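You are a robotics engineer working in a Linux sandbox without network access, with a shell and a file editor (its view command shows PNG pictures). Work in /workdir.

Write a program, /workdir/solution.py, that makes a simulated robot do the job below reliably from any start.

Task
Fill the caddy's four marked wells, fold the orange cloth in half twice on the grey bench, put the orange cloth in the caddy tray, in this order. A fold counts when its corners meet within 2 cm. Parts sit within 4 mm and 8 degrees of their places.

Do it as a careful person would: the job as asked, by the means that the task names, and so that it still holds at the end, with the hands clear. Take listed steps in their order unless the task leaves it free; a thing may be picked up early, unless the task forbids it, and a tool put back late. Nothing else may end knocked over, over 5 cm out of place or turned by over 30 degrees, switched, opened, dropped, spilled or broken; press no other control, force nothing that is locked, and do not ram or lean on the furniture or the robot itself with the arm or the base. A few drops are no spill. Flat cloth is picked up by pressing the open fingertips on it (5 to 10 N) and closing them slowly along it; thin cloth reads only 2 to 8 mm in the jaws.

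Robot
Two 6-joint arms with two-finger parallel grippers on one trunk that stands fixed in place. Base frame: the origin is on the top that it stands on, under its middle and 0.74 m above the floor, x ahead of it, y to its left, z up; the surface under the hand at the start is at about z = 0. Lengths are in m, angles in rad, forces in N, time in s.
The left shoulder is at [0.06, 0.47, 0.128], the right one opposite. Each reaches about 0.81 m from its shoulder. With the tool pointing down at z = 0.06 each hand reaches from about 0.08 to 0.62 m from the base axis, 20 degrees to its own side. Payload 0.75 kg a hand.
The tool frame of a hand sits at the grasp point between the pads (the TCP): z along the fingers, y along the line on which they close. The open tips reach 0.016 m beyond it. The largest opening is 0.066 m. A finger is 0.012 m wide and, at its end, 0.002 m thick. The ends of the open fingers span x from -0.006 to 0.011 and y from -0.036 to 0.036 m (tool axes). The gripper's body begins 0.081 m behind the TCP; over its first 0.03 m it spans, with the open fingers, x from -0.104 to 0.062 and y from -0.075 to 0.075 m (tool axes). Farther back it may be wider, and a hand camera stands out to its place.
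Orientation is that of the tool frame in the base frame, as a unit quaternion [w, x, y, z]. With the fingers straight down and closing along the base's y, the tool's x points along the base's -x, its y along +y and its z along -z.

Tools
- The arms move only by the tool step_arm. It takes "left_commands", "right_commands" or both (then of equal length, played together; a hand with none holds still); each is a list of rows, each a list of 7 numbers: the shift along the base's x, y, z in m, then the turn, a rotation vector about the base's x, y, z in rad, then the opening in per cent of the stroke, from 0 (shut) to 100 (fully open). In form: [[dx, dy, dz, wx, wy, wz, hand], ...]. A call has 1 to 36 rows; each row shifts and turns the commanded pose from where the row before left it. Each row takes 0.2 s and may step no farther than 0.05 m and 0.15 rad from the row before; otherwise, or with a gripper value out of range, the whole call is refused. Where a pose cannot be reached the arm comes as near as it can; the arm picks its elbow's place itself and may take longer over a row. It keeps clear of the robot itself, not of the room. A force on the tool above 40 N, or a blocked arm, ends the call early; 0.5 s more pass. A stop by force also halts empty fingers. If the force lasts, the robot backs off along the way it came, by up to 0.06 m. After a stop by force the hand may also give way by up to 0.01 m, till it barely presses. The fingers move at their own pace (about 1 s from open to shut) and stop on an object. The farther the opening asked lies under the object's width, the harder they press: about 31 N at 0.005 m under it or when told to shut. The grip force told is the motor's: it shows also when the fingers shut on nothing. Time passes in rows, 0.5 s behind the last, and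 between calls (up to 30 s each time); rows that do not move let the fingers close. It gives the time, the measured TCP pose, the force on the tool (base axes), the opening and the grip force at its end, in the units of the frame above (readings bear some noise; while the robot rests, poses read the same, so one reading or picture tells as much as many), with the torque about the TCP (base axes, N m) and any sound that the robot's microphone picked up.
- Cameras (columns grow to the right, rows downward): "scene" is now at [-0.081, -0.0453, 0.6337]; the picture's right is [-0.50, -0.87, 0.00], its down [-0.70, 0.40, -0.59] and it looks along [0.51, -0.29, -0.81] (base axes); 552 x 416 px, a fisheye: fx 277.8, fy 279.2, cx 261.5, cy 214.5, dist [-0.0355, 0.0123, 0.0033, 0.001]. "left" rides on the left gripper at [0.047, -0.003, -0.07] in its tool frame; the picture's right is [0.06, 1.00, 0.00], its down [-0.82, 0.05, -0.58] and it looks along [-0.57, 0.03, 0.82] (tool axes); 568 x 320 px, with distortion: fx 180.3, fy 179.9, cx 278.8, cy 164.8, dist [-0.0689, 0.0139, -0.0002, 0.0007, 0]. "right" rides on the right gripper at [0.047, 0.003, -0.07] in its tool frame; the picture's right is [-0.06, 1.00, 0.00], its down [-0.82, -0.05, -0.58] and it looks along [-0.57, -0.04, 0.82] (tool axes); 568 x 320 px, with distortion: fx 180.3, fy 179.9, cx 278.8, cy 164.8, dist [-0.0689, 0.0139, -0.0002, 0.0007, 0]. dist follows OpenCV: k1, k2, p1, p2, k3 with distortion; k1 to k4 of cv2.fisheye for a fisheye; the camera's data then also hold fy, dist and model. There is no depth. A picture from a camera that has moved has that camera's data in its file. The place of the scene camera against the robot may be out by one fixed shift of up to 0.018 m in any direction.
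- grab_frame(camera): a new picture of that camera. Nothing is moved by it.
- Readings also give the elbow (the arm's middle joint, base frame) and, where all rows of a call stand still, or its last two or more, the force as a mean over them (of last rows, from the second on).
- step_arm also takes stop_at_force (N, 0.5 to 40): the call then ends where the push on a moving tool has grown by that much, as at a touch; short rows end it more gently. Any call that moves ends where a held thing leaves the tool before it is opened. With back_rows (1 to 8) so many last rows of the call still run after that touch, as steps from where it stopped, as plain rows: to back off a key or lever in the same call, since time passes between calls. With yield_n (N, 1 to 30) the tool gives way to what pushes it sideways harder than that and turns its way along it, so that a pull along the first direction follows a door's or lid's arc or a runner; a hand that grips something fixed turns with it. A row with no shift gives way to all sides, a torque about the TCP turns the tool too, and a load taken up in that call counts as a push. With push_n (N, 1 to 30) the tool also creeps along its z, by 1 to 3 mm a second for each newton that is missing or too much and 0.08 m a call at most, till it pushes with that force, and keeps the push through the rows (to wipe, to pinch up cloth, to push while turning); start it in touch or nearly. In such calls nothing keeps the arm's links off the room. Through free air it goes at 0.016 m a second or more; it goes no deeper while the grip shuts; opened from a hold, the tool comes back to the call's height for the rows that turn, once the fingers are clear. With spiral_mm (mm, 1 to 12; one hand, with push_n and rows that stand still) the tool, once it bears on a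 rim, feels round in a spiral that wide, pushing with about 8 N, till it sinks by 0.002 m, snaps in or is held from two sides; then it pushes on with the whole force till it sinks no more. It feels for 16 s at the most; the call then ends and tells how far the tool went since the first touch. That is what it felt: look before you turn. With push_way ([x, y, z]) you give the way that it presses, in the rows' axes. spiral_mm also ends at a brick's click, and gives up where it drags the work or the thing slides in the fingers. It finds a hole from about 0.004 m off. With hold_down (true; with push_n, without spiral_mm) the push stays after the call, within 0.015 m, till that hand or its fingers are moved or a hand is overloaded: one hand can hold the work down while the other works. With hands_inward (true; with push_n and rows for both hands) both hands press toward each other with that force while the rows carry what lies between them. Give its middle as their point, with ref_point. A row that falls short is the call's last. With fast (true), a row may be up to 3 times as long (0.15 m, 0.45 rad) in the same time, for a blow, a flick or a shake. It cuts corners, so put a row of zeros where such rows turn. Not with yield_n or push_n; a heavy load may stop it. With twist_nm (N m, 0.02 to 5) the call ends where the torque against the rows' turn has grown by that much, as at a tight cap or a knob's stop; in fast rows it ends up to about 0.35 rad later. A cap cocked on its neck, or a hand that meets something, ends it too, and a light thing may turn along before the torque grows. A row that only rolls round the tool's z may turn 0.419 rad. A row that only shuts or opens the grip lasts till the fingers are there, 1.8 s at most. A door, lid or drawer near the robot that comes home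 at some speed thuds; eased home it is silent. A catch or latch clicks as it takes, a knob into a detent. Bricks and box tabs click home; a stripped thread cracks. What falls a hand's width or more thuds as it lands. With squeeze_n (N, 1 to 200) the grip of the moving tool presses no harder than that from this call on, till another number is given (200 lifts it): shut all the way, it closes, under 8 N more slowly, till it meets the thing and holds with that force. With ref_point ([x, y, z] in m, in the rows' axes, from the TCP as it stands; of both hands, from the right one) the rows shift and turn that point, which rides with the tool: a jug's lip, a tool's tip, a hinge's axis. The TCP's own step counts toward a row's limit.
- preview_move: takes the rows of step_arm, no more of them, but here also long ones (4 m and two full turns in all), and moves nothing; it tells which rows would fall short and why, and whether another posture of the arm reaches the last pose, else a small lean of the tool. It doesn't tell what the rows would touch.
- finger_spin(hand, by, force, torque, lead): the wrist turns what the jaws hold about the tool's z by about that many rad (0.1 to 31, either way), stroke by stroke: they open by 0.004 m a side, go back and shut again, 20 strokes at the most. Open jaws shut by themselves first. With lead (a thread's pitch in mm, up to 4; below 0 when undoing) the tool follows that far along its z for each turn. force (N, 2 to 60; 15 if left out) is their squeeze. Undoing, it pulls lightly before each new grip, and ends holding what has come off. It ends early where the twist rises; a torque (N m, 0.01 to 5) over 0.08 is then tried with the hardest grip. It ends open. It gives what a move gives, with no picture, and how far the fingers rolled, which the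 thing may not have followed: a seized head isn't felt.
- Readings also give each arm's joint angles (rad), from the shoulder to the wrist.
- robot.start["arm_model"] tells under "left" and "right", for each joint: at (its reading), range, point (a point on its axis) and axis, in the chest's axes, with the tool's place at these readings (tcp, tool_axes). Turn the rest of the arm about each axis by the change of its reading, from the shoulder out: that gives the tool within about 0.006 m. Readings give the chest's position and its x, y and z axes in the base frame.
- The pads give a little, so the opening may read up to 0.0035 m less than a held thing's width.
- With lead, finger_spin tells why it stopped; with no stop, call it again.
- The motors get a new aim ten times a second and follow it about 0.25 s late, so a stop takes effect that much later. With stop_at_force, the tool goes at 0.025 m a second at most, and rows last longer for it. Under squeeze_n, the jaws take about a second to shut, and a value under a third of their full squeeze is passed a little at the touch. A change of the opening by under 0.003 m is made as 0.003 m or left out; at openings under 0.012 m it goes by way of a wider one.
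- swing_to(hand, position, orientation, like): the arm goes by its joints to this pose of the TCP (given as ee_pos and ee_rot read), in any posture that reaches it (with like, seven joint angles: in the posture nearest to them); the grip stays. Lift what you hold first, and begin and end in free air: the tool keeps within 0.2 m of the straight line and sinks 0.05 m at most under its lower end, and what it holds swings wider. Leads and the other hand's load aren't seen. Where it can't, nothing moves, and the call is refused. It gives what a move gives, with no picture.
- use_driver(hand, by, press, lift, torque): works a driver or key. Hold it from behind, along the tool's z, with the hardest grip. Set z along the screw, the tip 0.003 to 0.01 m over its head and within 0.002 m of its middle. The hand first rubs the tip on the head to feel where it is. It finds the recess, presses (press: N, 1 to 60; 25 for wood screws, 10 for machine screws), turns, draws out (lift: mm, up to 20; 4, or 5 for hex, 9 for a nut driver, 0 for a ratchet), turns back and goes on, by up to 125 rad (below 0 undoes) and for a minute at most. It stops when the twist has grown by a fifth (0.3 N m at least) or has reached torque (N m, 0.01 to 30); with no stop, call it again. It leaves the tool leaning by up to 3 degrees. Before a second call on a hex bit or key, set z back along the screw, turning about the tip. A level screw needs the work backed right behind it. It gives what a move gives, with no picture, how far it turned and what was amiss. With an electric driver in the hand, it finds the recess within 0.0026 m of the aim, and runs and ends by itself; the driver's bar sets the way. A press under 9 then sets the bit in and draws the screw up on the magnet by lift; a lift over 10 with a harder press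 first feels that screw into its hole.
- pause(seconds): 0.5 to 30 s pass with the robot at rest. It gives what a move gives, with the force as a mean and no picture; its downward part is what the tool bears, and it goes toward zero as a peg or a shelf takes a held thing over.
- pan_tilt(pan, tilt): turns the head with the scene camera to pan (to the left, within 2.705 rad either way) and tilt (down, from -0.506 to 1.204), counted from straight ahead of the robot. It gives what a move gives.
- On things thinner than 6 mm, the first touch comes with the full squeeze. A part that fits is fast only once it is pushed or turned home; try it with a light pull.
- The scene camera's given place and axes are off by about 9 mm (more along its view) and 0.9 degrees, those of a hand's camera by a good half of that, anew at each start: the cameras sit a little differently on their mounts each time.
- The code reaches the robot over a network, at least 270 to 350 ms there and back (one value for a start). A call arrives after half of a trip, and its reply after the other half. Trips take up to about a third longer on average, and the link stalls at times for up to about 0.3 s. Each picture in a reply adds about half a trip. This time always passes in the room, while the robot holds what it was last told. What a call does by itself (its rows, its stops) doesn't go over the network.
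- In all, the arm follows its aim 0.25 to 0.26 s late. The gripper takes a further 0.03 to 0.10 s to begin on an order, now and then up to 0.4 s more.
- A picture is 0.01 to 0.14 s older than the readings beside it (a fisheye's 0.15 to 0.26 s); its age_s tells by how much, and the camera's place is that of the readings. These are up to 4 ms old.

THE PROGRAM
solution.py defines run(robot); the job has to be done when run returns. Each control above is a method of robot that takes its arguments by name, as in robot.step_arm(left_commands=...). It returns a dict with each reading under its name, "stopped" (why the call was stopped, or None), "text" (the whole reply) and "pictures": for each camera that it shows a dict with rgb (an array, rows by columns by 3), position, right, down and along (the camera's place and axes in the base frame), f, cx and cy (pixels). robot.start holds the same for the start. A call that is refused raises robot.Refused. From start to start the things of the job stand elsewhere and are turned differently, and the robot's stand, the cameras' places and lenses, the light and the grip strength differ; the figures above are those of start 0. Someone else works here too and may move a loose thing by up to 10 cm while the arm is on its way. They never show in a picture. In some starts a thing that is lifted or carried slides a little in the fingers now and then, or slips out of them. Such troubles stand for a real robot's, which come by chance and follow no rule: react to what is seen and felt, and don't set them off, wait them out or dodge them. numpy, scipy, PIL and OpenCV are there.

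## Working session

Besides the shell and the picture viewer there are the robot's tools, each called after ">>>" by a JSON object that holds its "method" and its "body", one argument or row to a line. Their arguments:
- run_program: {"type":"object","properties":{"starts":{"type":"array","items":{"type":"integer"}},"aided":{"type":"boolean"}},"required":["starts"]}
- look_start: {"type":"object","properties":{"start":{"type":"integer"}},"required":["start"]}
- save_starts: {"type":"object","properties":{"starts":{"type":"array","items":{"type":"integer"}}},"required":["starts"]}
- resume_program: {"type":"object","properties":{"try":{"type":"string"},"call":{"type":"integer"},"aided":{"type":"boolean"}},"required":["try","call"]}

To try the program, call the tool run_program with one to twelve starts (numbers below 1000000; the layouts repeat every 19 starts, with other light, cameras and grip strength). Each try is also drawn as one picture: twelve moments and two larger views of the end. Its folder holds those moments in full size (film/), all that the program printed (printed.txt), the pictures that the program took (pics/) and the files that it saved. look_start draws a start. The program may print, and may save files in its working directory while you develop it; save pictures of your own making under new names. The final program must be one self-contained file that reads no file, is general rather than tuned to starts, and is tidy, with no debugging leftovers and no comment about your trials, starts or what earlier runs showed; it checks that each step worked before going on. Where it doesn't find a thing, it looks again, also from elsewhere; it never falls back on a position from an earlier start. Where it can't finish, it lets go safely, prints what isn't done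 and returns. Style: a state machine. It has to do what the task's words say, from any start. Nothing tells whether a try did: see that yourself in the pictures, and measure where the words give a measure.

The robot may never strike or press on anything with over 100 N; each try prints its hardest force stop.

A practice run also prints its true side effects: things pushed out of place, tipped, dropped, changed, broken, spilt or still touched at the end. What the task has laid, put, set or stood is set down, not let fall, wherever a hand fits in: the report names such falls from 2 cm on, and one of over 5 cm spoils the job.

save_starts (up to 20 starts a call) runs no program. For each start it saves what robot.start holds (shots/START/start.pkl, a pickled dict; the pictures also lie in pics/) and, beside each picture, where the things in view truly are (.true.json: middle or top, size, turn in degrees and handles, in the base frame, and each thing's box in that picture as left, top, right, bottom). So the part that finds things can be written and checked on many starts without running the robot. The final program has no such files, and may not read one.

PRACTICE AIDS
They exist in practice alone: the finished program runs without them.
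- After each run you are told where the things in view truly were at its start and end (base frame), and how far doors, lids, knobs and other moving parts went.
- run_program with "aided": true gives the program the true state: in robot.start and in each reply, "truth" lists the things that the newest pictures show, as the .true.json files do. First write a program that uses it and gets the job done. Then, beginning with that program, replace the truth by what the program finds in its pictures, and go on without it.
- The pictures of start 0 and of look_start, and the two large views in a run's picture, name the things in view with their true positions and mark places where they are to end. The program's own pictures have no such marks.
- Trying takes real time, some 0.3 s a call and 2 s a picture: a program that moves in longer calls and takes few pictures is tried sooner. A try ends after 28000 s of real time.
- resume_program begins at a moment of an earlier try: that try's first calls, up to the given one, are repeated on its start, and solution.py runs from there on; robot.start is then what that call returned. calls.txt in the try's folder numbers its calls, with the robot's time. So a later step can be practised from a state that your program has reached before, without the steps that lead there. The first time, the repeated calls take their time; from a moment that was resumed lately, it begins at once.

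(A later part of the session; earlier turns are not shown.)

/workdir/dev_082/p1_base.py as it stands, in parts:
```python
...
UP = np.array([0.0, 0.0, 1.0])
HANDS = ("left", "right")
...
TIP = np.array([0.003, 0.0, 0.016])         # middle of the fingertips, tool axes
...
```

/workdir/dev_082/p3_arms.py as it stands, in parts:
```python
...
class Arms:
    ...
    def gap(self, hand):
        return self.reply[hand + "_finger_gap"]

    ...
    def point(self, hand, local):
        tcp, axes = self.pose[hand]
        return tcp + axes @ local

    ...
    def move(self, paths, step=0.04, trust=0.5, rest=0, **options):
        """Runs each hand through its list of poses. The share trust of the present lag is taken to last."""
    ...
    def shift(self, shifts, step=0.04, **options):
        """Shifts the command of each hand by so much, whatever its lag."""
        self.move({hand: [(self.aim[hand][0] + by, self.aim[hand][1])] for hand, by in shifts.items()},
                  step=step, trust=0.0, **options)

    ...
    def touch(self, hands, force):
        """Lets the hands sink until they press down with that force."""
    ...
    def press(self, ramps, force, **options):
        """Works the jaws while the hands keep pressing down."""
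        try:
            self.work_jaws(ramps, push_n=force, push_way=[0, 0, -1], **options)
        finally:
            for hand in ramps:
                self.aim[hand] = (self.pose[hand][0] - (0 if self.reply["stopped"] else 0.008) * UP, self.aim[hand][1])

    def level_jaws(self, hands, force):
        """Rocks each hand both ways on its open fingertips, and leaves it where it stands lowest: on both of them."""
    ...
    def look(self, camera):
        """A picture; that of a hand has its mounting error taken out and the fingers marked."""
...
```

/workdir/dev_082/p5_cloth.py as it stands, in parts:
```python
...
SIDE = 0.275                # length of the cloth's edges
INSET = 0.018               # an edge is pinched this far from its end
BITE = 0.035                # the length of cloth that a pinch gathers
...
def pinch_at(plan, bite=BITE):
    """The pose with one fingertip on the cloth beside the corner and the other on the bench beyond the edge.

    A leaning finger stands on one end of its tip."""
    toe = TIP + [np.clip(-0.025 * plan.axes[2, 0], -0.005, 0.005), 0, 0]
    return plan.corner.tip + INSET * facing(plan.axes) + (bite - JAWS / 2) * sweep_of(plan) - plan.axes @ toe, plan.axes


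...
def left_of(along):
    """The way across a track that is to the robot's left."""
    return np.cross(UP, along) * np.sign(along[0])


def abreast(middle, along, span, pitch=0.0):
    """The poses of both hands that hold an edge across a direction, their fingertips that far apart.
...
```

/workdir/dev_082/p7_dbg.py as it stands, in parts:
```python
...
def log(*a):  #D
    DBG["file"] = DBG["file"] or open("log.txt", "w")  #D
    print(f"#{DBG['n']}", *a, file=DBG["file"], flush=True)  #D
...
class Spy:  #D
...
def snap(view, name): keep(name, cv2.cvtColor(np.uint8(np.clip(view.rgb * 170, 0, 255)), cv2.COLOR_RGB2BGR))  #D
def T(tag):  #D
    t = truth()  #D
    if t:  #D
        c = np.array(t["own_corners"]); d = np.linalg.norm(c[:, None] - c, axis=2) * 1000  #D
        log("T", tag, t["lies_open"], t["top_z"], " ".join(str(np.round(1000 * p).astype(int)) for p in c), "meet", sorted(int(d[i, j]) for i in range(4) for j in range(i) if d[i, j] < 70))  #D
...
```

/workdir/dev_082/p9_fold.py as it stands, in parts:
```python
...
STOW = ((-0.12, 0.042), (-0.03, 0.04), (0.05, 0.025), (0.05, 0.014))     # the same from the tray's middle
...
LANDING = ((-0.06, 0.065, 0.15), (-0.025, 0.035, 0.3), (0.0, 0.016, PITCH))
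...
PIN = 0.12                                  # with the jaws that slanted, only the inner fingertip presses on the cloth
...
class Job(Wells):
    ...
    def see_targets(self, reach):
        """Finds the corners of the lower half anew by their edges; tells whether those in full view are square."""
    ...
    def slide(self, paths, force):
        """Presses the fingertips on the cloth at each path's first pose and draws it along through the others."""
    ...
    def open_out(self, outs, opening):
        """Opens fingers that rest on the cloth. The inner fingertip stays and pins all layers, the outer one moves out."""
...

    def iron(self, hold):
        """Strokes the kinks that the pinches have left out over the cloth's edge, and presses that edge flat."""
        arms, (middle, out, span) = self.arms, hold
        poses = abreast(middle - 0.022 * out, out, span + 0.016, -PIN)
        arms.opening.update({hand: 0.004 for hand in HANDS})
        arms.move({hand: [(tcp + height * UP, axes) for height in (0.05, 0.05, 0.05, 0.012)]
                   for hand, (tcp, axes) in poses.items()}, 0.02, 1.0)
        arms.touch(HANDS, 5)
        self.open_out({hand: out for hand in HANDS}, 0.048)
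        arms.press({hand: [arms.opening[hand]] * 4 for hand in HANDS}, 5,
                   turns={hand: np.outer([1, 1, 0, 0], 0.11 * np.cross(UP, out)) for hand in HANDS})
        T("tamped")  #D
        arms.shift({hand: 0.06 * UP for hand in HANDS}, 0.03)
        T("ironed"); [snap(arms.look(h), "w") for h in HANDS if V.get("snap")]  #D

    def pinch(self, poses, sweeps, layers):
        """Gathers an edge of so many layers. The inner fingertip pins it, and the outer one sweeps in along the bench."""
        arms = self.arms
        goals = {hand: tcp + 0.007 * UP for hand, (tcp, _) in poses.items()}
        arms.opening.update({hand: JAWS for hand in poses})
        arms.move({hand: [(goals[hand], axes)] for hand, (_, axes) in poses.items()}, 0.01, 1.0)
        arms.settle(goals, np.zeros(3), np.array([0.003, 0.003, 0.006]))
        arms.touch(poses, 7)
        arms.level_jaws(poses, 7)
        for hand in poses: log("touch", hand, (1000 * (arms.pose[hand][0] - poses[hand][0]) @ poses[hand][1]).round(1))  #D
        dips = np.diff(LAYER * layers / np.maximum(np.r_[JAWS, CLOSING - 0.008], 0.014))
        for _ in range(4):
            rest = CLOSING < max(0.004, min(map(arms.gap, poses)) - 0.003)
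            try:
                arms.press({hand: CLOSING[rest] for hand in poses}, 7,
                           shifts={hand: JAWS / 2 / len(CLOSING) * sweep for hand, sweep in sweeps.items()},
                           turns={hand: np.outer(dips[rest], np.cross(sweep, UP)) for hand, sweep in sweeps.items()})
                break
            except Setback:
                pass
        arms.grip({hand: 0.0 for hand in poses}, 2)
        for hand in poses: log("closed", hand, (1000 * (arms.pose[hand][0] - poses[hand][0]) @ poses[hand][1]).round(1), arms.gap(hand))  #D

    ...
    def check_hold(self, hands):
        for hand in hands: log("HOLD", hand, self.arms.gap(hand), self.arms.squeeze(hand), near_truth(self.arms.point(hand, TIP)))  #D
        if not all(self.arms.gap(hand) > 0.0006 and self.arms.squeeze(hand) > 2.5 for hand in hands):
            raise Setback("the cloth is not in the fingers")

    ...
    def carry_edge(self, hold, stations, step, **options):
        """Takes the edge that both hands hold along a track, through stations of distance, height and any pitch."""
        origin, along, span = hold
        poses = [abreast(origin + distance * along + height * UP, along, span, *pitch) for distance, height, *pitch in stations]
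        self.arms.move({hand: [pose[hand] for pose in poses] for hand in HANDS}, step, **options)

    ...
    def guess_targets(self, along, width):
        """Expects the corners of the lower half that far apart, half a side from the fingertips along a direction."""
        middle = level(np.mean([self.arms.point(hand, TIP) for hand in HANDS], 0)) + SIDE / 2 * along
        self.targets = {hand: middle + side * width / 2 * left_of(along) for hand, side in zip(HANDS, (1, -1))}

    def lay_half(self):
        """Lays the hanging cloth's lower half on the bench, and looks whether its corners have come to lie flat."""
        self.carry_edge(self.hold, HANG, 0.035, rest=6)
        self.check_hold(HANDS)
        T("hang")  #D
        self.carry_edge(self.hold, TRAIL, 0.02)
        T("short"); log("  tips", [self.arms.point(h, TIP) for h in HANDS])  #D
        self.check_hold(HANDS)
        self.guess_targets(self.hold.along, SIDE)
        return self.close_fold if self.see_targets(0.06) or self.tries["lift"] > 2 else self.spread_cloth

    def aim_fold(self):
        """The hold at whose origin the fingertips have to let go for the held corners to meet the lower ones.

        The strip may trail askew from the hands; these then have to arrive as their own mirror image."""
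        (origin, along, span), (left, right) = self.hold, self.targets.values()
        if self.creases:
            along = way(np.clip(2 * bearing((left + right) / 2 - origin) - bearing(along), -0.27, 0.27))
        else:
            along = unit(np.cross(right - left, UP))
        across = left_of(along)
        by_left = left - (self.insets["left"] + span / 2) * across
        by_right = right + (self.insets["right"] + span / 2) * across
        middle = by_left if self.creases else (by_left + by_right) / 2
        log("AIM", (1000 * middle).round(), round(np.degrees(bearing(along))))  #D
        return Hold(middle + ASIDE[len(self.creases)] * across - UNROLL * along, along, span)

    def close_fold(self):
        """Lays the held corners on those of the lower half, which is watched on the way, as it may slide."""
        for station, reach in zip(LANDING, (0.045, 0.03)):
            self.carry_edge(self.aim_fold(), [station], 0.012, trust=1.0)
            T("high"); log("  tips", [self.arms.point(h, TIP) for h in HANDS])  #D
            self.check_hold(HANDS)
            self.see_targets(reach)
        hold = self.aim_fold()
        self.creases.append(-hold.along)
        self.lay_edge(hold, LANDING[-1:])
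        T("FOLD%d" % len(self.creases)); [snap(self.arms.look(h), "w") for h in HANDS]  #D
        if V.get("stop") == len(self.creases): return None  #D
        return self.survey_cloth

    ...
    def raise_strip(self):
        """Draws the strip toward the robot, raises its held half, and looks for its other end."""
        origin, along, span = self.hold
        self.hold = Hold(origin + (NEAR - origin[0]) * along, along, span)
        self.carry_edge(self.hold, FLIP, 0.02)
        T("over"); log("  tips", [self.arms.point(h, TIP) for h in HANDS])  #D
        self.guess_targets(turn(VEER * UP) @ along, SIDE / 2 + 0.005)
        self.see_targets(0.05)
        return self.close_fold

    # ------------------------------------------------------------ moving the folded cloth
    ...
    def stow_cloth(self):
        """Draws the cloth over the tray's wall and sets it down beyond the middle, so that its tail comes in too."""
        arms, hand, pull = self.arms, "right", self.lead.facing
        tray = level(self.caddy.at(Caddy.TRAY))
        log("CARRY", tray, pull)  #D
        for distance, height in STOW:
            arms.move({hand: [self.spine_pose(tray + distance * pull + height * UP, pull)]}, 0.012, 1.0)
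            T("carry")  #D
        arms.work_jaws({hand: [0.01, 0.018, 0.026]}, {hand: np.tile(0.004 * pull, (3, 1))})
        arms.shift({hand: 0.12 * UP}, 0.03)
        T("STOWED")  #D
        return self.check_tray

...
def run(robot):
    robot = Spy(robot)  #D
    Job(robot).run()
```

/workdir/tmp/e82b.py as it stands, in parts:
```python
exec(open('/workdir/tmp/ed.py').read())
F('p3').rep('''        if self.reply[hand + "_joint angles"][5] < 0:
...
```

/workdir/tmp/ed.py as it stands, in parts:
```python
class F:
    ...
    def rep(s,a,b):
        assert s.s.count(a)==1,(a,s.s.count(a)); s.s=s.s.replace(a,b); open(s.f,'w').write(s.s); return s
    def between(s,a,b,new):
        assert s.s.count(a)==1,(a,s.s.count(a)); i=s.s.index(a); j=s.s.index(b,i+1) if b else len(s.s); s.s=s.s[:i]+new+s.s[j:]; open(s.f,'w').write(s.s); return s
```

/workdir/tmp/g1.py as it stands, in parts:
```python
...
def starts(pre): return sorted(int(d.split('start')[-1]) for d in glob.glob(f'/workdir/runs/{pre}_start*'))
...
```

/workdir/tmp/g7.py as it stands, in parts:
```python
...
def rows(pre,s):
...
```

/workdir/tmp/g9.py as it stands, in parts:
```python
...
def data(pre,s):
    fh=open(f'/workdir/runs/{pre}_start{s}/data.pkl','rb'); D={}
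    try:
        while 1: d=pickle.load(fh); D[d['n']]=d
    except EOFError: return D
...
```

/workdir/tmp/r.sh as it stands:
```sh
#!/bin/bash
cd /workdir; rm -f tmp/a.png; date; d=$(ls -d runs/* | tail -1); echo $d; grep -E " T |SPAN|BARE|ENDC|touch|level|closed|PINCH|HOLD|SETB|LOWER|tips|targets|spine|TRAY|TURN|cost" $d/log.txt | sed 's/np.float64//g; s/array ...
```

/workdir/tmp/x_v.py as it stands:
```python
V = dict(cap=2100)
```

```bash
cd /workdir/tmp; python g7.py 082 | cut -c1-200
```

```text
-- 1 sense 1 PINCH 235 [17, 18] ['0.78', '0.96'] yaw -2
  194 short  up-lo (156   1 102) (153   9  86) lo moved (  0   0   0) (  0   0   0) tip-lo (158 -13  98)(152  26  90)
       AIM [300. 102. 0.] 180 
       LOWER 1 [] ['[-14,-11,2]', '[11,-2,6]']
       AIM [285. 106. 0.] 176 
  197 high   up-lo ( 93  -5  69) ( 74   2  66) lo moved (  0   0   0) ( -2   0   0) tip-lo ( 94 -19  67)( 74  18  64)
       AIM [285. 106. 0.] 176 
       LOWER 1 [] ['[-8,-7,2]', '[3,0,6]']
       AIM [285. 103. 0.] 178 
  200 high   up-lo ( 56  -1  37) ( 43   4  32) lo moved (  0   0   0) ( -3   0   0) tip-lo ( 56 -19  36)( 43  18  29)
       AIM [285. 103. 0.] 178 
       LOWER 1 [] ['[-2,2,2]', '[-2,4,6]']
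       AIM [283. 97. 0.] -180 
  205 down   up-lo ( 30  -1  16) ( 30   4  19) lo moved (  1   0   0) (-13   0   0) tip-lo ( 24 -24  13)( 33  15  14)
  207 free   up-lo ( 19   3  15) ( 16  11  15) lo moved (  0   3   0) (-14   4  -1) 
  212 opened up-lo ( 14   4  12) (  1  12  12) lo moved (  4   4   0) (-11   5  -3) 
  214 ironed up-lo ( 12   5  10) (  4  12  14) lo moved ( -4   3   0) (-16   1  -2) 
  214 FOLD1  up-lo ( 12   5  10) (  4  12  14) lo moved ( -4   3   0) (-16   1  -2) 
-- 2 sense 1 PINCH 224 [20, 7] ['0.38', '0.83'] yaw -5
  189 short  up-lo (131  19 105) (128  25  92) lo moved (  0   0   0) (  0   0   0) tip-lo (139 -10  98)(127  29 100)
       AIM [295. 83. 0.] 180 
       LOWER 1 [] ['[-5,-4,4]', '[3,6,5]']
       AIM [300. 84. 0.] 179 
  192 high   up-lo ( 76   8  71) ( 82  12  52) lo moved (  3  -1   0) ( -6  -3   0) tip-lo ( 84 -23  64)( 80  16  58)
       AIM [300. 84. 0.] 179 
       LOWER 1 [] ['[-3,0,4]', '[2,5,5]']
       AIM [298. 81. 0.] 178 
  195 high   up-lo ( 39   5  44) ( 53  10  30) lo moved (  6  -3  -1) (-12  -7   0) tip-lo ( 49 -26  37)( 52  13  35)
       AIM [298. 81. 0.] 178 
       LOWER 1 [] ['[-1,5,3]', '[0,4,5]']
       AIM [296. 75. 0.] 177 
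  200 down   up-lo ( 25   6  18) ( 46   6   8) lo moved ( -4  -6  -3) (-37  -9   0) tip-lo ( 32 -33  14)( 44   6  12)
  202 free   up-lo (  2 -16   3) ( 56  -2  -3) lo moved ( -5 -13  -2) (-37 -15   0) 
  207 opened up-lo ( -5 -23   3) ( 58   2  -2) lo moved ( -2 -13  -3) (-33 -16  -1) 
  209 ironed up-lo ( -3 -21   2) ( 57   4  -1) lo moved ( -9 -13  -2) (-36 -19  -1) 
  209 FOLD1  up-lo ( -3 -21   2) ( 57   4  -1) lo moved ( -9 -13  -2) (-36 -19  -1) 
-- 3 sense 1 PINCH 234 [19, 22] ['0.83', '0.89'] yaw 3
  219 short  up-lo (161 -23 122) (153   4  83) lo moved (  0   0   0) (  0   0   0) tip-lo (161 -34  95)(157   7  89)
       AIM [303. 122. 0.] 180 
       LOWER 1 [] ['[4,10,1]', '[23,-3,3]']
       AIM [267. 124. 0.] 178 
  222 high   up-lo ( 72 -25  95) ( 57  10  69) lo moved (  0   0   0) (  0   0   0) tip-lo ( 76 -37  69)( 58  10  67)
       AIM [267. 124. 0.] 178 
       LOWER 1 [] ['[0,3,1]', '[7,7,3]']
       AIM [277. 122. 0.] -180 
  225 high   up-lo ( 36 -21  61) ( 36  15  37) lo moved (  0   0   0) (  0   0   0) tip-lo ( 46 -32  36)( 39  12  33)
       AIM [277. 122. 0.] -180 
       LOWER 1 [] ['[-1,1,1]', '[-1,13,3]']
       AIM [282. 120. 0.] -178 
  230 down   up-lo (  5 -17  32) ( 13  23  24) lo moved ( -1   0   0) (  0   0   0) tip-lo ( 25 -31  14)( 24  13  17)
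  232 free   up-lo (  0  -6   3) (  4  13   5) lo moved ( -2   0   0) (  0  -1   0) 
  237 opened up-lo (  0  -6   2) ( -2  14   1) lo moved (  4   0   0) (  5  -2  -1) 
  239 ironed up-lo (  0  -6   3) ( -3  11   1) lo moved ( -2   1   0) (  4  -1  -1) 
  239 FOLD1  up-lo (  0  -6   3) ( -3  11   1) lo moved ( -2   1   0) (  4  -1  -1) 
-- 4 sense 1 PINCH 213 [16, 24] ['0.92', '0.3'] yaw 15
  242 short  up-lo (154  -4  89) ( 79 -33  89) lo moved (  0   0   0) (  0   0   0) tip-lo (153 -28  91)( 93 -12  94)
       AIM [301. 138. 0.] 180 
       LOWER 1 [] ['[-10,-4,7]', '[22,42,1]']
       AIM [308. 106. 0.] -174 
  245 high   up-lo ( 88  -7  58) ( 38 -46  68) lo moved (  1   0   0) (  0   0   0) tip-lo ( 87 -33  62)( 50 -25  66)
       AIM [308. 106. 0.] -174 
       LOWER 0 [] ['[-2,4,7]', '[19,45,1]']
       AIM [306. 101. 0.] -172 
  248 high   up-lo ( 49  -2  27) (  5 -44  38) lo moved (  1   0   0) (  0   0   0) tip-lo ( 46 -30  32)( 16 -22  37)
       AIM [306. 101. 0.] -172 
       LOWER 1 [] ['[3,10,7]', '[24,49,1]']
       AIM [301. 96. 0.] -172 
  253 down   up-lo ( 22   1   4) (-22 -42  14) lo moved (  4  -4   0) ( -1  -2   2) tip-lo ( 12 -27   9)(-11 -22  16)
  255 free   up-lo ( 12   4  -4) (-18 -33   4) lo moved (  2  -4   0) ( -1  -2   0) 
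  260 opened up-lo ( 11   2  -5) (-13 -34   4) lo moved (  7  -4   0) (  1  -2   1) 
  262 ironed up-lo ( 12   2  -4) (-18 -34   0) lo moved (  1  -3  -1) (  1  -3   0) 
  262 FOLD1  up-lo ( 12   2  -4) (-18 -34   0) lo moved (  1  -3  -1) (  1  -3   0) 
-- 6 sense 1 PINCH 244 [20, 4] ['0.93', '0.79'] yaw -6
  212 short  up-lo (151  19 106) (136  26 101) lo moved (  0   0   0) (  0   0   0) tip-lo (150  15  89)(135  40  86)
       AIM [299. 103. 0.] 180 
       LOWER 1 [] ['[0,-14,12]', '[-2,5,6]']
       AIM [293. 95. 0.] -178 
  215 high   up-lo ( 76   0  74) ( 86   8  78) lo moved (  5  -2  -1) ( -6  -4   0) tip-lo ( 80  -6  57)( 88  20  62)
       AIM [293. 95. 0.] -178 
       LOWER 1 [] ['[3,-6,11]', '[-3,4,6]']
       AIM [292. 89. 0.] -179 
  218 high   up-lo ( 37  -7  42) ( 55   0  46) lo moved (  9  -8  -1) (-16 -11   0) tip-lo ( 43 -14  27)( 61  14  33)
       AIM [292. 89. 0.] -179 
       LOWER 1 [] ['[3,-1,11]', '[-17,2,6]']
       AIM [295. 81. 0.] -179 
  223 down   up-lo (  8  -4  17) ( 41  -4  21) lo moved ( 11 -17  -1) (-27 -20   0) tip-lo ( 20 -14   5)( 50  14  13)
  225 free   up-lo (  0 -11   6) ( 26  -4   4) lo moved (  6 -19  -1) (-29 -23   0) 
  230 opened up-lo ( -5 -11  -1) ( 21  -5   6) lo moved (  9 -18  -3) (-26 -23   0) 
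  232 ironed up-lo ( -3 -10   4) ( 21  -6   4) lo moved (  3 -21  -3) (-32 -28   0) 
  232 FOLD1  up-lo ( -3 -10   4) ( 21  -6   4) lo moved (  3 -21  -3) (-32 -28   0) 
-- 7 sense 1 PINCH 211 [21, 22] ['0.93', '0.87'] yaw 1
  226 short  up-lo (161   4  95) (144   3  89) lo moved (  0   0   0) (  0   0   0) tip-lo (162 -17  94)(147  26  92)
       AIM [304. 140. 0.] 180 
       LOWER 1 [] ['[-10,3,3]', '[-3,3,1]']
       AIM [293. 130. 0.] -179 
  229 high   up-lo ( 88  -5  67) ( 82  -9  69) lo moved (  1   0   0) ( -1   0   0) tip-lo ( 89 -29  67)( 86  15  66)
       AIM [293. 130. 0.] -179 
       LOWER 1 [] ['[-4,5,3]', '[-2,2,1]']
       AIM [289. 130. 0.] -178 
  232 high   up-lo ( 51  -4  32) ( 45  -9  39) lo moved (  1   0   0) ( -2   0   0) tip-lo ( 52 -29  33)( 50  16  37)
       AIM [289. 130. 0.] -178 
       LOWER 1 [] ['[0,8,3]', '[-2,2,1]']
       AIM [287. 129. 0.] -178 
  236 down   up-lo ( 28  -1  13) ( 25  -8  17) lo moved (  2  -1   0) ( -8  -1   0) tip-lo ( 22 -30  13)( 29  17  18)
  238 free   up-lo ( 17   0   0) ( 12  -1   3) lo moved (  1   0   0) ( -8   0   0) 
  243 opened up-lo ( 10  -4   1) (  9   2   4) lo moved (  5   1  -1) ( -5   2   0) 
  245 ironed up-lo ( 11  -4   3) (  9   4   6) lo moved ( -1   0  -1) (-10  -3   0) 
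  245 FOLD1  up-lo ( 11  -4   3) (  9   4   6) lo moved ( -1   0  -1) (-10  -3   0) 
-- 9 sense 1 PINCH 206 [20, 20] ['0.56', '0.96'] yaw 9
  233 short  up-lo (113 -36 100) (138 -35  92) lo moved (  0   0   0) (  0   0   0) tip-lo (116 -62  97)(142 -17  90)
       AIM [300. 129. 0.] 180 
       LOWER 1 [] ['[-2,-9,1]', '[-3,-1,4]']
       AIM [307. 152. 0.] 176 
  236 high   up-lo ( 77 -16  69) ( 78 -11  77) lo moved ( -3   1   0) (  2  -1   0) tip-lo ( 79 -43  68)( 84   5  73)
       AIM [307. 152. 0.] 176 
       LOWER 1 [] ['[-4,-7,1]', '[0,-5,4]']
       AIM [305. 154. 0.] 176 
  239 high   up-lo ( 54  -7  40) ( 35  -2  30) lo moved (-14   5   0) (  7   0   0) tip-lo ( 54 -36  38)( 42  16  27)
       AIM [305. 154. 0.] 176 
       LOWER 1 [] ['[-4,-5,1]', '[1,-9,4]']
       AIM [301. 157. 0.] 179 
  244 down   up-lo ( 31   1  11) ( 10   1  11) lo moved (-28   9   0) ( 10   2   0) tip-lo ( 34 -30  15)( 17  23  13)
  246 free   up-lo ( 44   7   1) (  2  15   0) lo moved (-37  -6   0) ( 22 -15   1) 
  251 opened up-lo ( 44   6   1) (  4  15  -1) lo moved (-34  -6   0) ( 26 -15   0) 
  253 ironed up-lo ( 45   6   1) (  4  15  -1) lo moved (-38  -5   0) ( 24 -15   0) 
  253 FOLD1  up-lo ( 45   6   1) (  4  15  -1) lo moved (-38  -5   0) ( 24 -15   0) 
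-- 10 sense 1 PINCH 218 [22, 22] ['0.95', '0.76'] yaw 9
  234 short  up-lo (150 -15  87) (115 -23  83) lo moved (  0   0   0) (  0   0   0) tip-lo (155 -31  90)(130  -3  94)
       AIM [303. 159. 0.] 180 
       LOWER 1 [] ['[12,-8,7]', '[20,13,1]']
       AIM [281. 150. 0.] -176 
  237 high   up-lo ( 66 -11  59) ( 54 -22  69) lo moved (  0   0   0) (  0   0   0) tip-lo ( 69 -24  62)( 64   4  72)
       AIM [281. 150. 0.] -176 
       LOWER 0 [] ['[5,-8,7]', '[20,8,1]']
       AIM [285. 153. 0.] -177 
  240 high   up-lo ( 34 -10  28) ( 20 -21  26) lo moved (  0   0   0) (  0   0   0) tip-lo ( 40 -22  30)( 27   4  30)
       AIM [285. 153. 0.] -177 
       LOWER 1 [] ['[0,-12,7]', '[14,8,1]']
       AIM [291. 155. 0.] -177 
  244 down   up-lo ( 17  -7   2) (  8 -15  10) lo moved (-10   1   0) (  0   0   0) tip-lo ( 33 -17  10)( 11  10  14)
  246 free   up-lo ( 11  -6  -3) (  1 -16   1) lo moved (-10   4  -1) ( -1   0   0) 
  251 opened up-lo ( 21  -9  -2) ( -3 -15   6) lo moved ( -6   3  -2) (  3   0   0) 
  253 ironed up-lo ( 21  -9  -3) ( -2 -14   5) lo moved (-13   4  -1) (  0  -2   0) 
  253 FOLD1  up-lo ( 21  -9  -3) ( -2 -14   5) lo moved (-13   4  -1) (  0  -2   0) 
-- 13 sense 1 PINCH 233 [10, 21] ['0.67', '0.89'] yaw 2
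  223 short  up-lo (153 -19 109) (149 -14  79) lo moved (  0   0   0) (  0   0   0) tip-lo (154 -23  99)(148   3  86)
       AIM [300. 127. 0.] 180 
       LOWER 1 [] ['[0,-10,1]', '[13,2,3]']
       AIM [280. 136. 0.] 178 
  226 high   up-lo ( 81 -10  77) ( 74  -1  65) lo moved (  0   0   0) (  0   0   0) tip-lo ( 82 -15  67)( 73  16  65)
       AIM [280. 136. 0.] 178 
       LOWER 1 [] ['[-2,-7,1]', '[5,4,3]']
       AIM [285. 133. 0.] 179 
  229 high   up-lo ( 48 -10  44) ( 43  -1  37) lo moved (  0   0   0) (  0   0   0) tip-lo ( 51 -14  35)( 43  15  35)
       AIM [285. 133. 0.] 179 
       LOWER 1 [] ['[-2,-5,1]', '[0,6,3]']
       AIM [287. 131. 0.] -180 
  234 down   up-lo ( 25 -11  24) ( 22   4  20) lo moved ( -8  -1   0) (  0   0   0) tip-lo ( 33 -15  16)( 24  16  16)
  236 free   up-lo ( 10  -9   2) (  9   2  20) lo moved ( -8   0   0) (  0  -1  -1) 
  241 opened up-lo (  4  -8   2) ( -6   2   5) lo moved ( -4   1   0) (  2  -2  -2) 
  243 ironed up-lo (  4  -8   2) ( -4   2  11) lo moved ( -8   0   0) ( -1  -5  -2) 
  243 FOLD1  up-lo (  4  -8   2) ( -4   2  11) lo moved ( -8   0   0) ( -1  -5  -2) 
-- 14 sense 1 PINCH 230 [19, 19] ['0.9', '0.82'] yaw 0
  257 short  up-lo (152 -20  93) (165 -13 104) lo moved (  0   0   0) (  0   0   0) tip-lo (152 -29  94)(160   9 107)
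       AIM [302. 165. 0.] 180 
       LOWER 1 [] ['[5,6,4]', '[30,-23,1]']
       AIM [266. 184. 0.] 172 
  260 high   up-lo ( 78 -19  67) ( 50 -10  83) lo moved ( -2   0  -1) (  0   0   0) tip-lo ( 77 -27  67)( 51  11  71)
       AIM [266. 184. 0.] 172 
       LOWER 1 [] ['[-2,2,3]', '[8,-4,1]']
       AIM [279. 177. 0.] 177 
  263 high   up-lo ( 47 -17  32) ( 31  -8  31) lo moved ( -2   0   0) (  0  -1   0) tip-lo ( 46 -24  32)( 40  11  20)
       AIM [279. 177. 0.] 177 
       LOWER 1 [] ['[-1,0,4]', '[1,4,1]']
       AIM [282. 174. 0.] 178 
  267 down   up-lo ( 23 -22  12) ( 14  -3  30) lo moved ( -2   0   0) ( -1  -1   0) tip-lo ( 25 -25  12)( 25  12  15)
  269 free   up-lo ( 11 -19   0) (  3  -2   5) lo moved ( -2   1  -1) ( -1  -1   0) 
  274 opened up-lo ( 10 -19  -1) (  3  -1   5) lo moved (  3   2   0) (  5  -1   0) 
  276 ironed up-lo ( 11 -19  -1) (  3  -1   2) lo moved ( -2   2   0) (  4  -1   0) 
  276 FOLD1  up-lo ( 11 -19  -1) (  3  -1   2) lo moved ( -2   2   0) (  4  -1   0) 
-- 16 sense 1 PINCH 217 [17, 22] ['0.78', '0.85'] yaw 12
  266 short  up-lo (129 -67  94) (160 -74  79) lo moved (  0   0   0) (  0   0   0) tip-lo (132 -90  92)(162 -55  90)
       AIM [301. 131. 0.] 180 
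       LOWER 1 [] ['[2,9,6]', '[-22,-14,1]']
       AIM [290. 174. 0.] 180 
  269 high   up-lo (100 -21  62) ( 87 -19  77) lo moved (-30   9   0) ( 17  -1   0) tip-lo (104 -43  64)( 88  -1  77)
       AIM [290. 174. 0.] 180 
       LOWER 1 [] ['[0,5,6]', '[14,-6,1]']
       AIM [266. 175. 0.] -178 
  272 high   up-lo ( 55 -11  29) ( 29  -9  26) lo moved (-44  16   0) ( 21   5   0) tip-lo ( 57 -33  32)( 31   5  23)
       AIM [266. 175. 0.] -178 
       LOWER 1 [] ['[3,5,6]', '[3,5,1]']
       AIM [264. 173. 0.] -171 
  277 down   up-lo ( 35 -13   7) ( 20   5  37) lo moved (-58  20   0) ( 23   7   0) tip-lo ( 32 -30   9)( 20  12  23)
  279 free   up-lo ( 20  -5  -3) (  4   3   9) lo moved (-57  20   0) ( 23   6   0) 
  284 opened up-lo ( 11  -6  -2) (  3   3   5) lo moved (-53  20  -1) ( 27   7   0) 
  286 ironed up-lo ( 11  -6  -2) (  4   2   4) lo moved (-56  20  -1) ( 25   8   0) 
  286 FOLD1  up-lo ( 11  -6  -2) (  4   2   4) lo moved (-56  20  -1) ( 25   8   0) 
-- 17 sense 1 PINCH 223 [18, 22] ['0.86', '0.66'] yaw 5
  262 short  up-lo (150  -6  90) (119  -5 107) lo moved (  0   0   0) (  0   0   0) tip-lo (148 -19  90)(123  13 103)
       AIM [302. 165. 0.] 180 
       LOWER 1 [] ['[8,8,6]', '[3,21,1]']
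       AIM [299. 143. 0.] -173 
  265 high   up-lo ( 78 -14  65) ( 77 -16  73) lo moved ( -1   0   1) ( -1   0   0) tip-lo ( 78 -25  63)( 81   2  66)
       AIM [299. 143. 0.] -173 
       LOWER 1 [] ['[5,3,7]', '[-5,14,1]']
       AIM [303. 149. 0.] -172 
  268 high   up-lo ( 42 -13  31) ( 43 -13  35) lo moved ( -1   1   1) ( -1   0   0) tip-lo ( 43 -22  29)( 48   5  28)
       AIM [303. 149. 0.] -172 
       LOWER 1 [] ['[3,-1,7]', '[-8,12,1]']
       AIM [306. 152. 0.] -172 
  272 down   up-lo ( 19 -19  11) ( 23 -13  20) lo moved ( -2   0   1) ( -1   0   0) tip-lo ( 24 -21  10)( 29   8  17)
  274 free   up-lo (  9 -15  -3) ( 15 -13   6) lo moved ( -2   0   1) ( -1   0   0) 
  279 opened up-lo (  4 -12  -2) ( 14 -12   6) lo moved (  4   2   0) ( -2   1   0) 
  281 ironed up-lo (  4 -12  -2) ( 12  -8   5) lo moved (  0   0   0) ( -6  -4   0) 
  281 FOLD1  up-lo (  4 -12  -2) ( 12  -8   5) lo moved (  0   0   0) ( -6  -4   0) 
```

```bash
cd /workdir; for s in 2 6 13 1 7 14; do echo "-- $s"; grep -E "PAIR| touch | closed |PINCH|HOLD|FOLD1" runs/082_start$s/log.txt | awk '/FOLD1/{exit} {print}' | tail -14 | head -8 | sed -E 's/np.float64//g; s/array//g' | cut -c1-190; done; sed -n 1,30p dev/p1_base.py; grep -n "def tool_axes" -A12 dev/p1_base.py
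```

```text
-- 2
#183 touch right [ 1.2 -3.  -1.1]
#185 closed left [-2.4 24.4 -0.6] 0.0066
#185 closed right [  2.5 -28.4  -1.3] 0.0028
#186 PINCH 224 {'left': (0.01999475923762678), 'right': (0.006955308958270106)} [(0.38), (0.83)]
#186 HOLD left 0.0022 32.8 (0, ([-32,  -3,   0]))
#186 HOLD right 0.0028 33.1 (1, ([10,  2, -3]))
#188 HOLD left 0.0022 33.0 (0, ([-8, 31,  3]))
#188 HOLD right 0.0028 33.0 (1, ([ 1, -2, -8]))
-- 6
#206 touch right [ 4.  -3.  -1.2]
#208 closed left [-2.4 23.9 -2. ] 0.0079
#208 closed right [  5.5 -28.6  -2.3] 0.0023
#209 PINCH 244 {'left': (0.01986395272285832), 'right': (0.004397778711634246)} [(0.93), (0.79)]
#209 HOLD left 0.0029 3.9 (0, ([-7,  0, 16]))
#209 HOLD right 0.0023 32.7 (1, ([ 5, -4, 19]))
#211 HOLD left 0.0029 4.9 (0, ([-2,  4, 17]))
#211 HOLD right 0.0022 32.9 (1, ([ -4, -11,  15]))
-- 13
#217 touch right [ 0.   1.6 -1.8]
#219 closed left [ -0.8 -20.   -1.2] 0.0063
#219 closed right [-3.5 28.  -1.3] 0.0025
#220 PINCH 233 {'left': (0.010037749977999253), 'right': (0.021090626423867366)} [(0.67), (0.89)]
#220 HOLD left 0.0022 25.8 (1, ([ 1, -1, 11]))
#220 HOLD right 0.0022 21.6 (0, ([-21,   3,  -2]))
#222 HOLD left 0.0022 25.5 (1, ([-1,  6,  9]))
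#222 HOLD right 0.0022 21.7 (0, ([  3, -17,  -4]))
-- 1
#188 touch right [-1.7 -1.2 -1.9]
#190 closed left [  1.  -21.1   0.2] 0.0022
#190 closed right [-0.6 24.4 -2. ] 0.0026
#191 PINCH 235 {'left': (0.016966767740271747), 'right': (0.01816425457506671)} [(0.78), (0.96)]
#191 HOLD left 0.0022 22.1 (0, ([ 0, 13,  4]))
#191 HOLD right 0.0024 23.7 (1, ([ -1, -17,  -1]))
#193 HOLD left 0.0022 22.9 (0, ([-3, 17,  5]))
#193 HOLD right 0.0024 24.3 (1, ([  1, -15,  -1]))
-- 7
#220 touch right [-2.2 -1.6 -0. ]
#222 closed left [-3.8 26.  -1.5] 0.0023
#222 closed right [ -4.3 -22.4   0.3] 0.0063
#223 PINCH 211 {'left': (0.0213675021278146), 'right': (0.022158237057747054)} [(0.93), (0.87)]
#223 HOLD left 0.0023 33.0 (3, ([-2, 25,  1]))
#223 HOLD right 0.0021 32.2 (0, ([ -3, -24,   3]))
#225 HOLD left 0.0021 33.0 (3, ([-1, 23,  2]))
#225 HOLD right 0.0021 33.2 (0, ([ -5, -23,  -2]))
-- 14
#251 touch right [-2.   0.1 -4.1]
#253 closed left [-1.9 25.1 -2.8] 0.0032
#253 closed right [ -2.2 -21.8  -4.2] 0.0016
#254 PINCH 230 {'left': (0.019255189590236158), 'right': (0.0192916722459833)} [(0.9), (0.82)]
#254 HOLD left 0.0022 5.6 (3, ([ 0,  9, -1]))
#254 HOLD right 0.0016 29.2 (0, ([  2, -22,   9]))
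#256 HOLD left 0.0022 5.5 (3, ([ 3,  8, -1]))
#256 HOLD right 0.0016 28.8 (0, ([  6, -22,   2]))
"""Fill the caddy's wells, fold the cloth twice and lay it in the caddy's tray."""
from collections import Counter, namedtuple
from contextlib import suppress
from itertools import permutations, product

import cv2
import numpy as np
from scipy.ndimage import gaussian_filter1d, maximum_filter1d
from scipy.spatial.transform import Rotation

# ---------------------------------------------------------------- geometry

UP = np.array([0.0, 0.0, 1.0])
HANDS = ("left", "right")
SHOULDER = {"left": np.array([0.06, 0.47, 0.128]), "right": np.array([0.06, -0.47, 0.128])}
UPPER_ARM, FOREARM, WRIST_TO_TCP = 0.3059, 0.3, 0.2
ROCK = 0.09                                 # how far a hand is rocked to find how level its jaws are
SLACK = np.array([0.015, 0.045, 0.03, 0.012, 0.018, 0.016])     # more than friction lets each joint trail by
STROKE = 0.066
TIP = np.array([0.003, 0.0, 0.016])         # middle of the fingertips, tool axes
WALL_X, TALL = 0.72, 0.5
POLE = np.array([[0.0, 0.0, 0.045, TALL]])  # the head's pole as an obstacle: x, y, radius, top


def first(pair):
    return pair[0]


def unit(v):
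    return v / (np.linalg.norm(v, axis=-1, keepdims=True) + 1e-12)
58:def tool_axes(yaw, lean=0.0, toward=None):
59-    """Fingers down, the camera facing along yaw, then the fingers leant toward a bearing."""
60-    toward = yaw if toward is None else toward
61-    return turn(lean * way(toward - np.pi / 2)) @ turn(yaw * UP) @ np.diag([-1.0, 1.0, -1.0])
62-
63-
64-def lean_of(axes):
65-    return np.arccos(min(-axes[2, 2], 1.0))
66-
67-
68-def other_hand(hand):
69-    return HANDS[1 - HANDS.index(hand)]
70-
```

```bash
cd /workdir/tmp; cat > g17.py <<'E'
import sys,re,pickle,numpy as np
from g1 import starts
from scipy.spatial.transform import Rotation as Ro
def load(p):
    D={}
    with open(p,'rb') as f:
        while True:
            try: d=pickle.load(f); D[d['n']]=d
            except Exception: return D
R=[]
for pre in sys.argv[1:]:
  for s in starts(pre):
    D=load(f'/workdir/runs/{pre}_start{s}/data.pkl'); L=open(f'/workdir/runs/{pre}_start{s}/log.txt').read().split('\n'); st=None
    for i,l in enumerate(L):
        if '== STATE' in l: st=l.split()[3]
        if ' PINCH ' in l:
            n=int(l.split()[0][1:]); v=[float(x) for x in re.findall(r'float64\((.*?)\)',l)]
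            if len(v)<4 or min(v[2:])<0.3: continue
            for k,h in enumerate(('left','right')):
                w,x,y,z=D[n]['r'][h+'_ee_rot']; A=Ro.from_quat([x,y,z,w]).as_matrix(); fa=np.cross(A[:,1],[0,0,1]); fa/=np.linalg.norm(fa)
                m=[q for q in L[i:i+3] if 'HOLD '+h in q]
                if not m: continue
                t=np.array(re.findall(r'\[(.*?)\]',m[0])[0].split(','),float)
                R.append((st=='lift_strip',k,A[2,0],1000*v[k],-t@fa))
R=np.array(R)
for f in (0,1):
  for k in (0,1):
    for lo,hi in ((-1,-.5),(-.5,-.35),(-.35,-.22),(-.22,-.08),(-.08,.08),(.08,.22),(.22,.35),(.35,.5),(.5,1)):
        S=R[(R[:,0]==f)&(R[:,1]==k)&(R[:,2]>lo)&(R[:,2]<=hi)]
        if len(S): print('fold',f+1,'LR'[k],lo,hi,len(S),'inset %.0f±%.0f true %.0f±%.0f'%(S[:,3].mean(),S[:,3].std(),S[:,4].mean(),S[:,4].std()))
E
python g17.py 079 080 081 082
```

```text
fold 1 L -1 -0.5 1 inset 18±0 true 26±0
fold 1 L -0.22 -0.08 68 inset 19±2 true 16±7
fold 1 L -0.08 0.08 1 inset 14±0 true 11±0
fold 1 L 0.08 0.22 2 inset 9±0 true 9±2
fold 1 L 0.22 0.35 7 inset 9±1 true 4±7
fold 1 R -1 -0.5 3 inset 21±2 true 15±6
fold 1 R -0.5 -0.35 3 inset 23±3 true 23±9
fold 1 R -0.35 -0.22 1 inset 9±0 true 8±0
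fold 1 R -0.22 -0.08 55 inset 21±2 true 17±8
fold 1 R -0.08 0.08 8 inset 14±4 true 13±6
fold 1 R 0.08 0.22 3 inset 11±2 true 4±4
fold 1 R 0.22 0.35 6 inset 5±4 true 8±4
fold 2 L -1 -0.5 34 inset 22±2 true 10±11
fold 2 R -1 -0.5 34 inset 23±3 true -85±22
```

```bash
cd /workdir/tmp; cat > g18.py <<'E'
import sys,re,numpy as np
from g1 import starts
from g7 import rows
for pre in sys.argv[1:]:
  for s in starts(pre):
    L=open(f'/workdir/runs/{pre}_start{s}/log.txt').read().split('\n')
    I=[i for i,l in enumerate(L) if ' T FOLD1' in l]
    if not I: continue
    i=I[0]; j=max(k for k in range(i) if ' T short' in L[k])
    e=[re.findall(r'\] \[(.*?)\]',l)[0].split() for l in L[j:i] if ' EDGES ' in l]; e=['%4.2f'%max(map(float,x)) if x else ' -- ' for x in e]
    fl=''.join(l.split()[2] for l in L[j:i] if ' LOWER ' in l)
    c=[x['c'] for x in rows(pre,s) if x['tag']=='FOLD1'][0]; d=np.linalg.norm(c[:,None]-c,axis=2)
    print(pre,'%3d'%s,fl,'L',*e[0::2],'R',*e[1::2],'lifts',sum('STATE lift_cloth' in l for l in L[:i]),'F1',int(np.sort(d[np.triu_indices(4,1)])[1]))
E
python g18.py 080 081 082
```

```text
080   0 220 L R lifts 2 F1 61
080   2 220 L R lifts 6 F1 30
080   3 22112 L R lifts 1 F1 19
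080   4 22220 L R lifts 2 F1 5
080   6 2222222 L R lifts 3 F1 28
080   7 221 L R lifts 3 F1 31
080   8 2220 L R lifts 2 F1 66
080   9 220 L R lifts 2 F1 19
080  10 22220 L R lifts 2 F1 27
080  13 2210 L R lifts 2 F1 14
080  14 221 L R lifts 3 F1 12
080  15 22220 L R lifts 2 F1 49
081   0 222 L R lifts 2 F1 33
081   1 221 L R lifts 2 F1 43
081   3 221 L R lifts 2 F1 28
081   5 221 L R lifts 3 F1 36
081   8 220 L R lifts 2 F1 38
081  10 221 L R lifts 2 F1 39
081  11 222 L R lifts 2 F1 19
081  12 210 L R lifts 2 F1 40
081  15 220 L R lifts 2 F1 53
081  18 220 L R lifts 2 F1 48
082   1 111 L 0.76 0.69 0.69 R 0.86 0.89 0.89 lifts 2 F1 18
082   2 111 L 0.90 0.95 0.91 R 0.92 0.93 0.90 lifts 2 F1 57
082   3 111 L 0.93 0.94 0.97 R 0.84 0.92 0.92 lifts 2 F1 11
082   4 101 L 0.84 0.89 0.92 R  --   --   --  lifts 2 F1 39
082   6 111 L 0.67 0.67 0.49 R 0.88 0.93  --  lifts 2 F1 21
082   7 111 L 0.92 0.93 0.89 R 0.77 0.85 0.88 lifts 2 F1 12
082   9 111 L 0.91 0.92 0.94 R 0.93 0.93 0.91 lifts 2 F1 45
082  10 101 L 0.81 0.74 0.64 R  --  0.12  --  lifts 2 F1 23
082  13 111 L 0.82 0.91 0.93 R 0.57 0.92 0.90 lifts 2 F1 11
082  14 111 L 0.85 0.88 0.88 R 0.49 0.76 0.86 lifts 2 F1 21
082  16 111 L 0.79 0.88 0.93 R  --  0.60 0.83 lifts 2 F1 12
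082  17 111 L 0.77 0.88 0.89 R  --  0.21  --  lifts 2 F1 15
```

```bash
cd /workdir; cat > tmp/e83.py <<'E'
exec(open('/workdir/tmp/ed.py').read())
f=F('p5')
f.rep("INSET = 0.018 ","INSET = 0.022 ")
f.rep("np.clip(-0.025 * plan.axes[2, 0], -0.005, 0.005)","np.clip(-0.025 * plan.axes[2, 0], 0.0, 0.005)")
f=F('p9')
f.between('    def iron(self, hold):','    def pinch(self, poses','''    def iron(self, hold):
        """Strokes the kinks that the pinches have left out over the cloth's edge, and presses that edge flat."""
        arms, (middle, out, span), twice = self.arms, hold, len(self.creases) == 2
        poses = abreast(middle - (0.028 if twice else 0.022) * out + 0.005 * twice * left_of(out), out, span + 0.024 + 0.008 * twice, -PIN)
        arms.opening.update({hand: 0.004 for hand in HANDS})
        arms.move({hand: [(tcp + height * UP, axes) for height in (0.05, 0.05, 0.05, 0.012)]
                   for hand, (tcp, axes) in poses.items()}, 0.02, 1.0)
        arms.touch(HANDS, 5)
        self.open_out({hand: out for hand in HANDS}, 0.046 if twice else 0.048)
        arms.press({hand: [arms.opening[hand]] * 4 for hand in HANDS}, 5,
                   turns={hand: np.outer([1, 1, 0, 0], (0.06 if twice else 0.11) * np.cross(UP, out)) for hand in HANDS})
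        T("tamped"); log("  tips", [arms.point(h, TIP) for h in HANDS])  #D
        if twice:
            arms.shift({"right": 0.06 * UP}, 0.03)
            self.crimp("left", out)
        arms.shift({hand: 0.06 * UP for hand in HANDS[:2 - twice]}, 0.03)
        T("ironed"); [snap(arms.look(h), "w") for h in HANDS if V.get("snap")]  #D

    def crimp(self, hand, out):
        """Bends the cloth between the open fingertips into a ridge, which turns its curled edge down."""
        arms = self.arms
        arms.level_jaws([hand], 6)
        T("levelled"); log("  tips", [arms.point(h, TIP) for h in HANDS])  #D
        CRIMP = V["crimp"][V["k"] % 2]; log("VARIANT crimp", CRIMP)  #D
        ramp = np.linspace(arms.opening[hand], arms.opening[hand] - CRIMP, 5)[1:]
        arms.press({hand: ramp}, 6, shifts={hand: np.tile(-CRIMP / 8 * out, (4, 1))})
        T("crimped"); log("  tips", [arms.point(h, TIP) for h in HANDS], arms.gap(hand)); snap(arms.look(hand), "w")  #D

''')
f.between('        self.guess_targets(self.hold.along, SIDE)\n','    def aim_fold','''        self.guess_targets(self.hold.along, SIDE)
        square = self.see_targets(0.06)
        square &= self.near_targets(LANDING[0], 0.045)
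        return self.close_fold if square or self.tries["lift"] > 2 else self.spread_cloth

''')
f.between('    def close_fold(self):','        hold = self.aim_fold()\n','''    def near_targets(self, station, reach):
        """Brings the held edge to a station on its way down, and looks at the lower half again, as it may slide."""
        distance, height, pitch = station
        self.carry_edge(self.aim_fold(), [(distance + 0.004 * len(self.creases), height, pitch)], 0.012, trust=1.0)
        T("high"); log("  tips", [self.arms.point(h, TIP) for h in HANDS])  #D
        self.check_hold(HANDS)
        return self.see_targets(reach)

    def close_fold(self):
        """Lays the held corners on those of the lower half."""
        self.near_targets(LANDING[1], 0.03)
''')
f.rep('''        self.see_targets(0.05)
''','''        self.see_targets(0.05)
        self.near_targets(LANDING[0], 0.045)
''')
f.rep('''        for distance, height in STOW:
''','''        STOW = V["stow"][V["k"] // 2 % 2]; log("VARIANT stow", V["k"] // 2 % 2)  #D
        for distance, height in STOW:
''')
f.rep('''    robot = Spy(robot)  #D
''','''    robot = Spy(robot)  #D
    V["k"] = V.get("ks", {}).get(tuple(np.round(robot.start["left_ee_pos"], 2)), int(abs(sum(robot.start["right_ee_pos"])) * 1e4 + 0.5) % 4)  #D
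''')
E
python tmp/e83.py; grep -n "span + 0.0" dev/p9_fold.py dev_082/p9_fold.py
python - <<'E'
import pickle,glob,re,numpy as np
for d in sorted(glob.glob('/workdir/runs/08[12]_start*'),key=lambda s:int(s.split('start')[1])):
    with open(d+'/data.pkl','rb') as f: r=pickle.load(f)
    print(d.split('/')[-1], r['name'], np.round(r['r']['left_ee_pos'],3), np.round(r['r']['right_ee_pos'],3), [ (t['name'],np.round(t['centre'],3)) for t in (r['r'].get('truth') or []) if t['name']=='caddy tray'])
E
```

```text
dev/p9_fold.py:154:        poses = abreast(middle - (0.028 if twice else 0.022) * out + 0.005 * twice * left_of(out), out, span + 0.024 + 0.008 * twice, -PIN)
dev_082/p9_fold.py:154:        poses = abreast(middle - 0.022 * out, out, span + 0.016, -PIN)Traceback (most recent call last):
  File "<stdin>", line 4, in <module>
KeyError: 'centre'
```

```bash
cd /workdir; ls shots | tr '\n' ' '; python - <<'E'
import pickle,glob,numpy as np
for s in range(19):
    try: r=pickle.load(open(f'/workdir/shots/{s}/start.pkl','rb')); print(s,np.round(r['left_ee_pos'],2),np.round(r['right_ee_pos'],2))
    except Exception as e: print(s,e)
E
```

```text
0 1 10 11 12 13 14 15 16 17 18 19 2 3 4 5 6 7 8 9 0 [0.35 0.03 0.21] [ 0.38 -0.4   0.24]
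1 [0.34 0.1  0.21] [ 0.32 -0.14  0.21]
2 [0.32 0.14 0.21] [ 0.31 -0.17  0.25]
3 [0.34 0.1  0.24] [ 0.37 -0.19  0.21]
4 [0.33 0.13 0.21] [ 0.33 -0.14  0.21]
5 [0.33 0.13 0.24] [ 0.3  -0.19  0.29]
6 [0.33 0.12 0.21] [ 0.37 -0.18  0.21]
7 [0.32 0.14 0.21] [ 0.31 -0.18  0.27]
8 [0.33 0.12 0.21] [ 0.32 -0.14  0.26]
9 [0.34 0.11 0.25] [ 0.33 -0.14  0.24]
10 [0.33 0.12 0.26] [ 0.33 -0.12  0.21]
11 [0.34 0.11 0.21] [ 0.31 -0.17  0.28]
12 [0.36 0.21 0.21] [ 0.28 -0.08  0.25]
13 [0.34 0.1  0.21] [ 0.33 -0.12  0.21]
14 [0.32 0.14 0.26] [ 0.32 -0.14  0.21]
15 [0.4  0.47 0.26] [ 0.32 -0.32  0.26]
16 [0.32 0.14 0.21] [ 0.37 -0.19  0.21]
17 [0.35 0.23 0.25] [ 0.33 -0.13  0.24]
18 [0.29 0.02 0.21] [ 0.33 -0.26  0.29]
```

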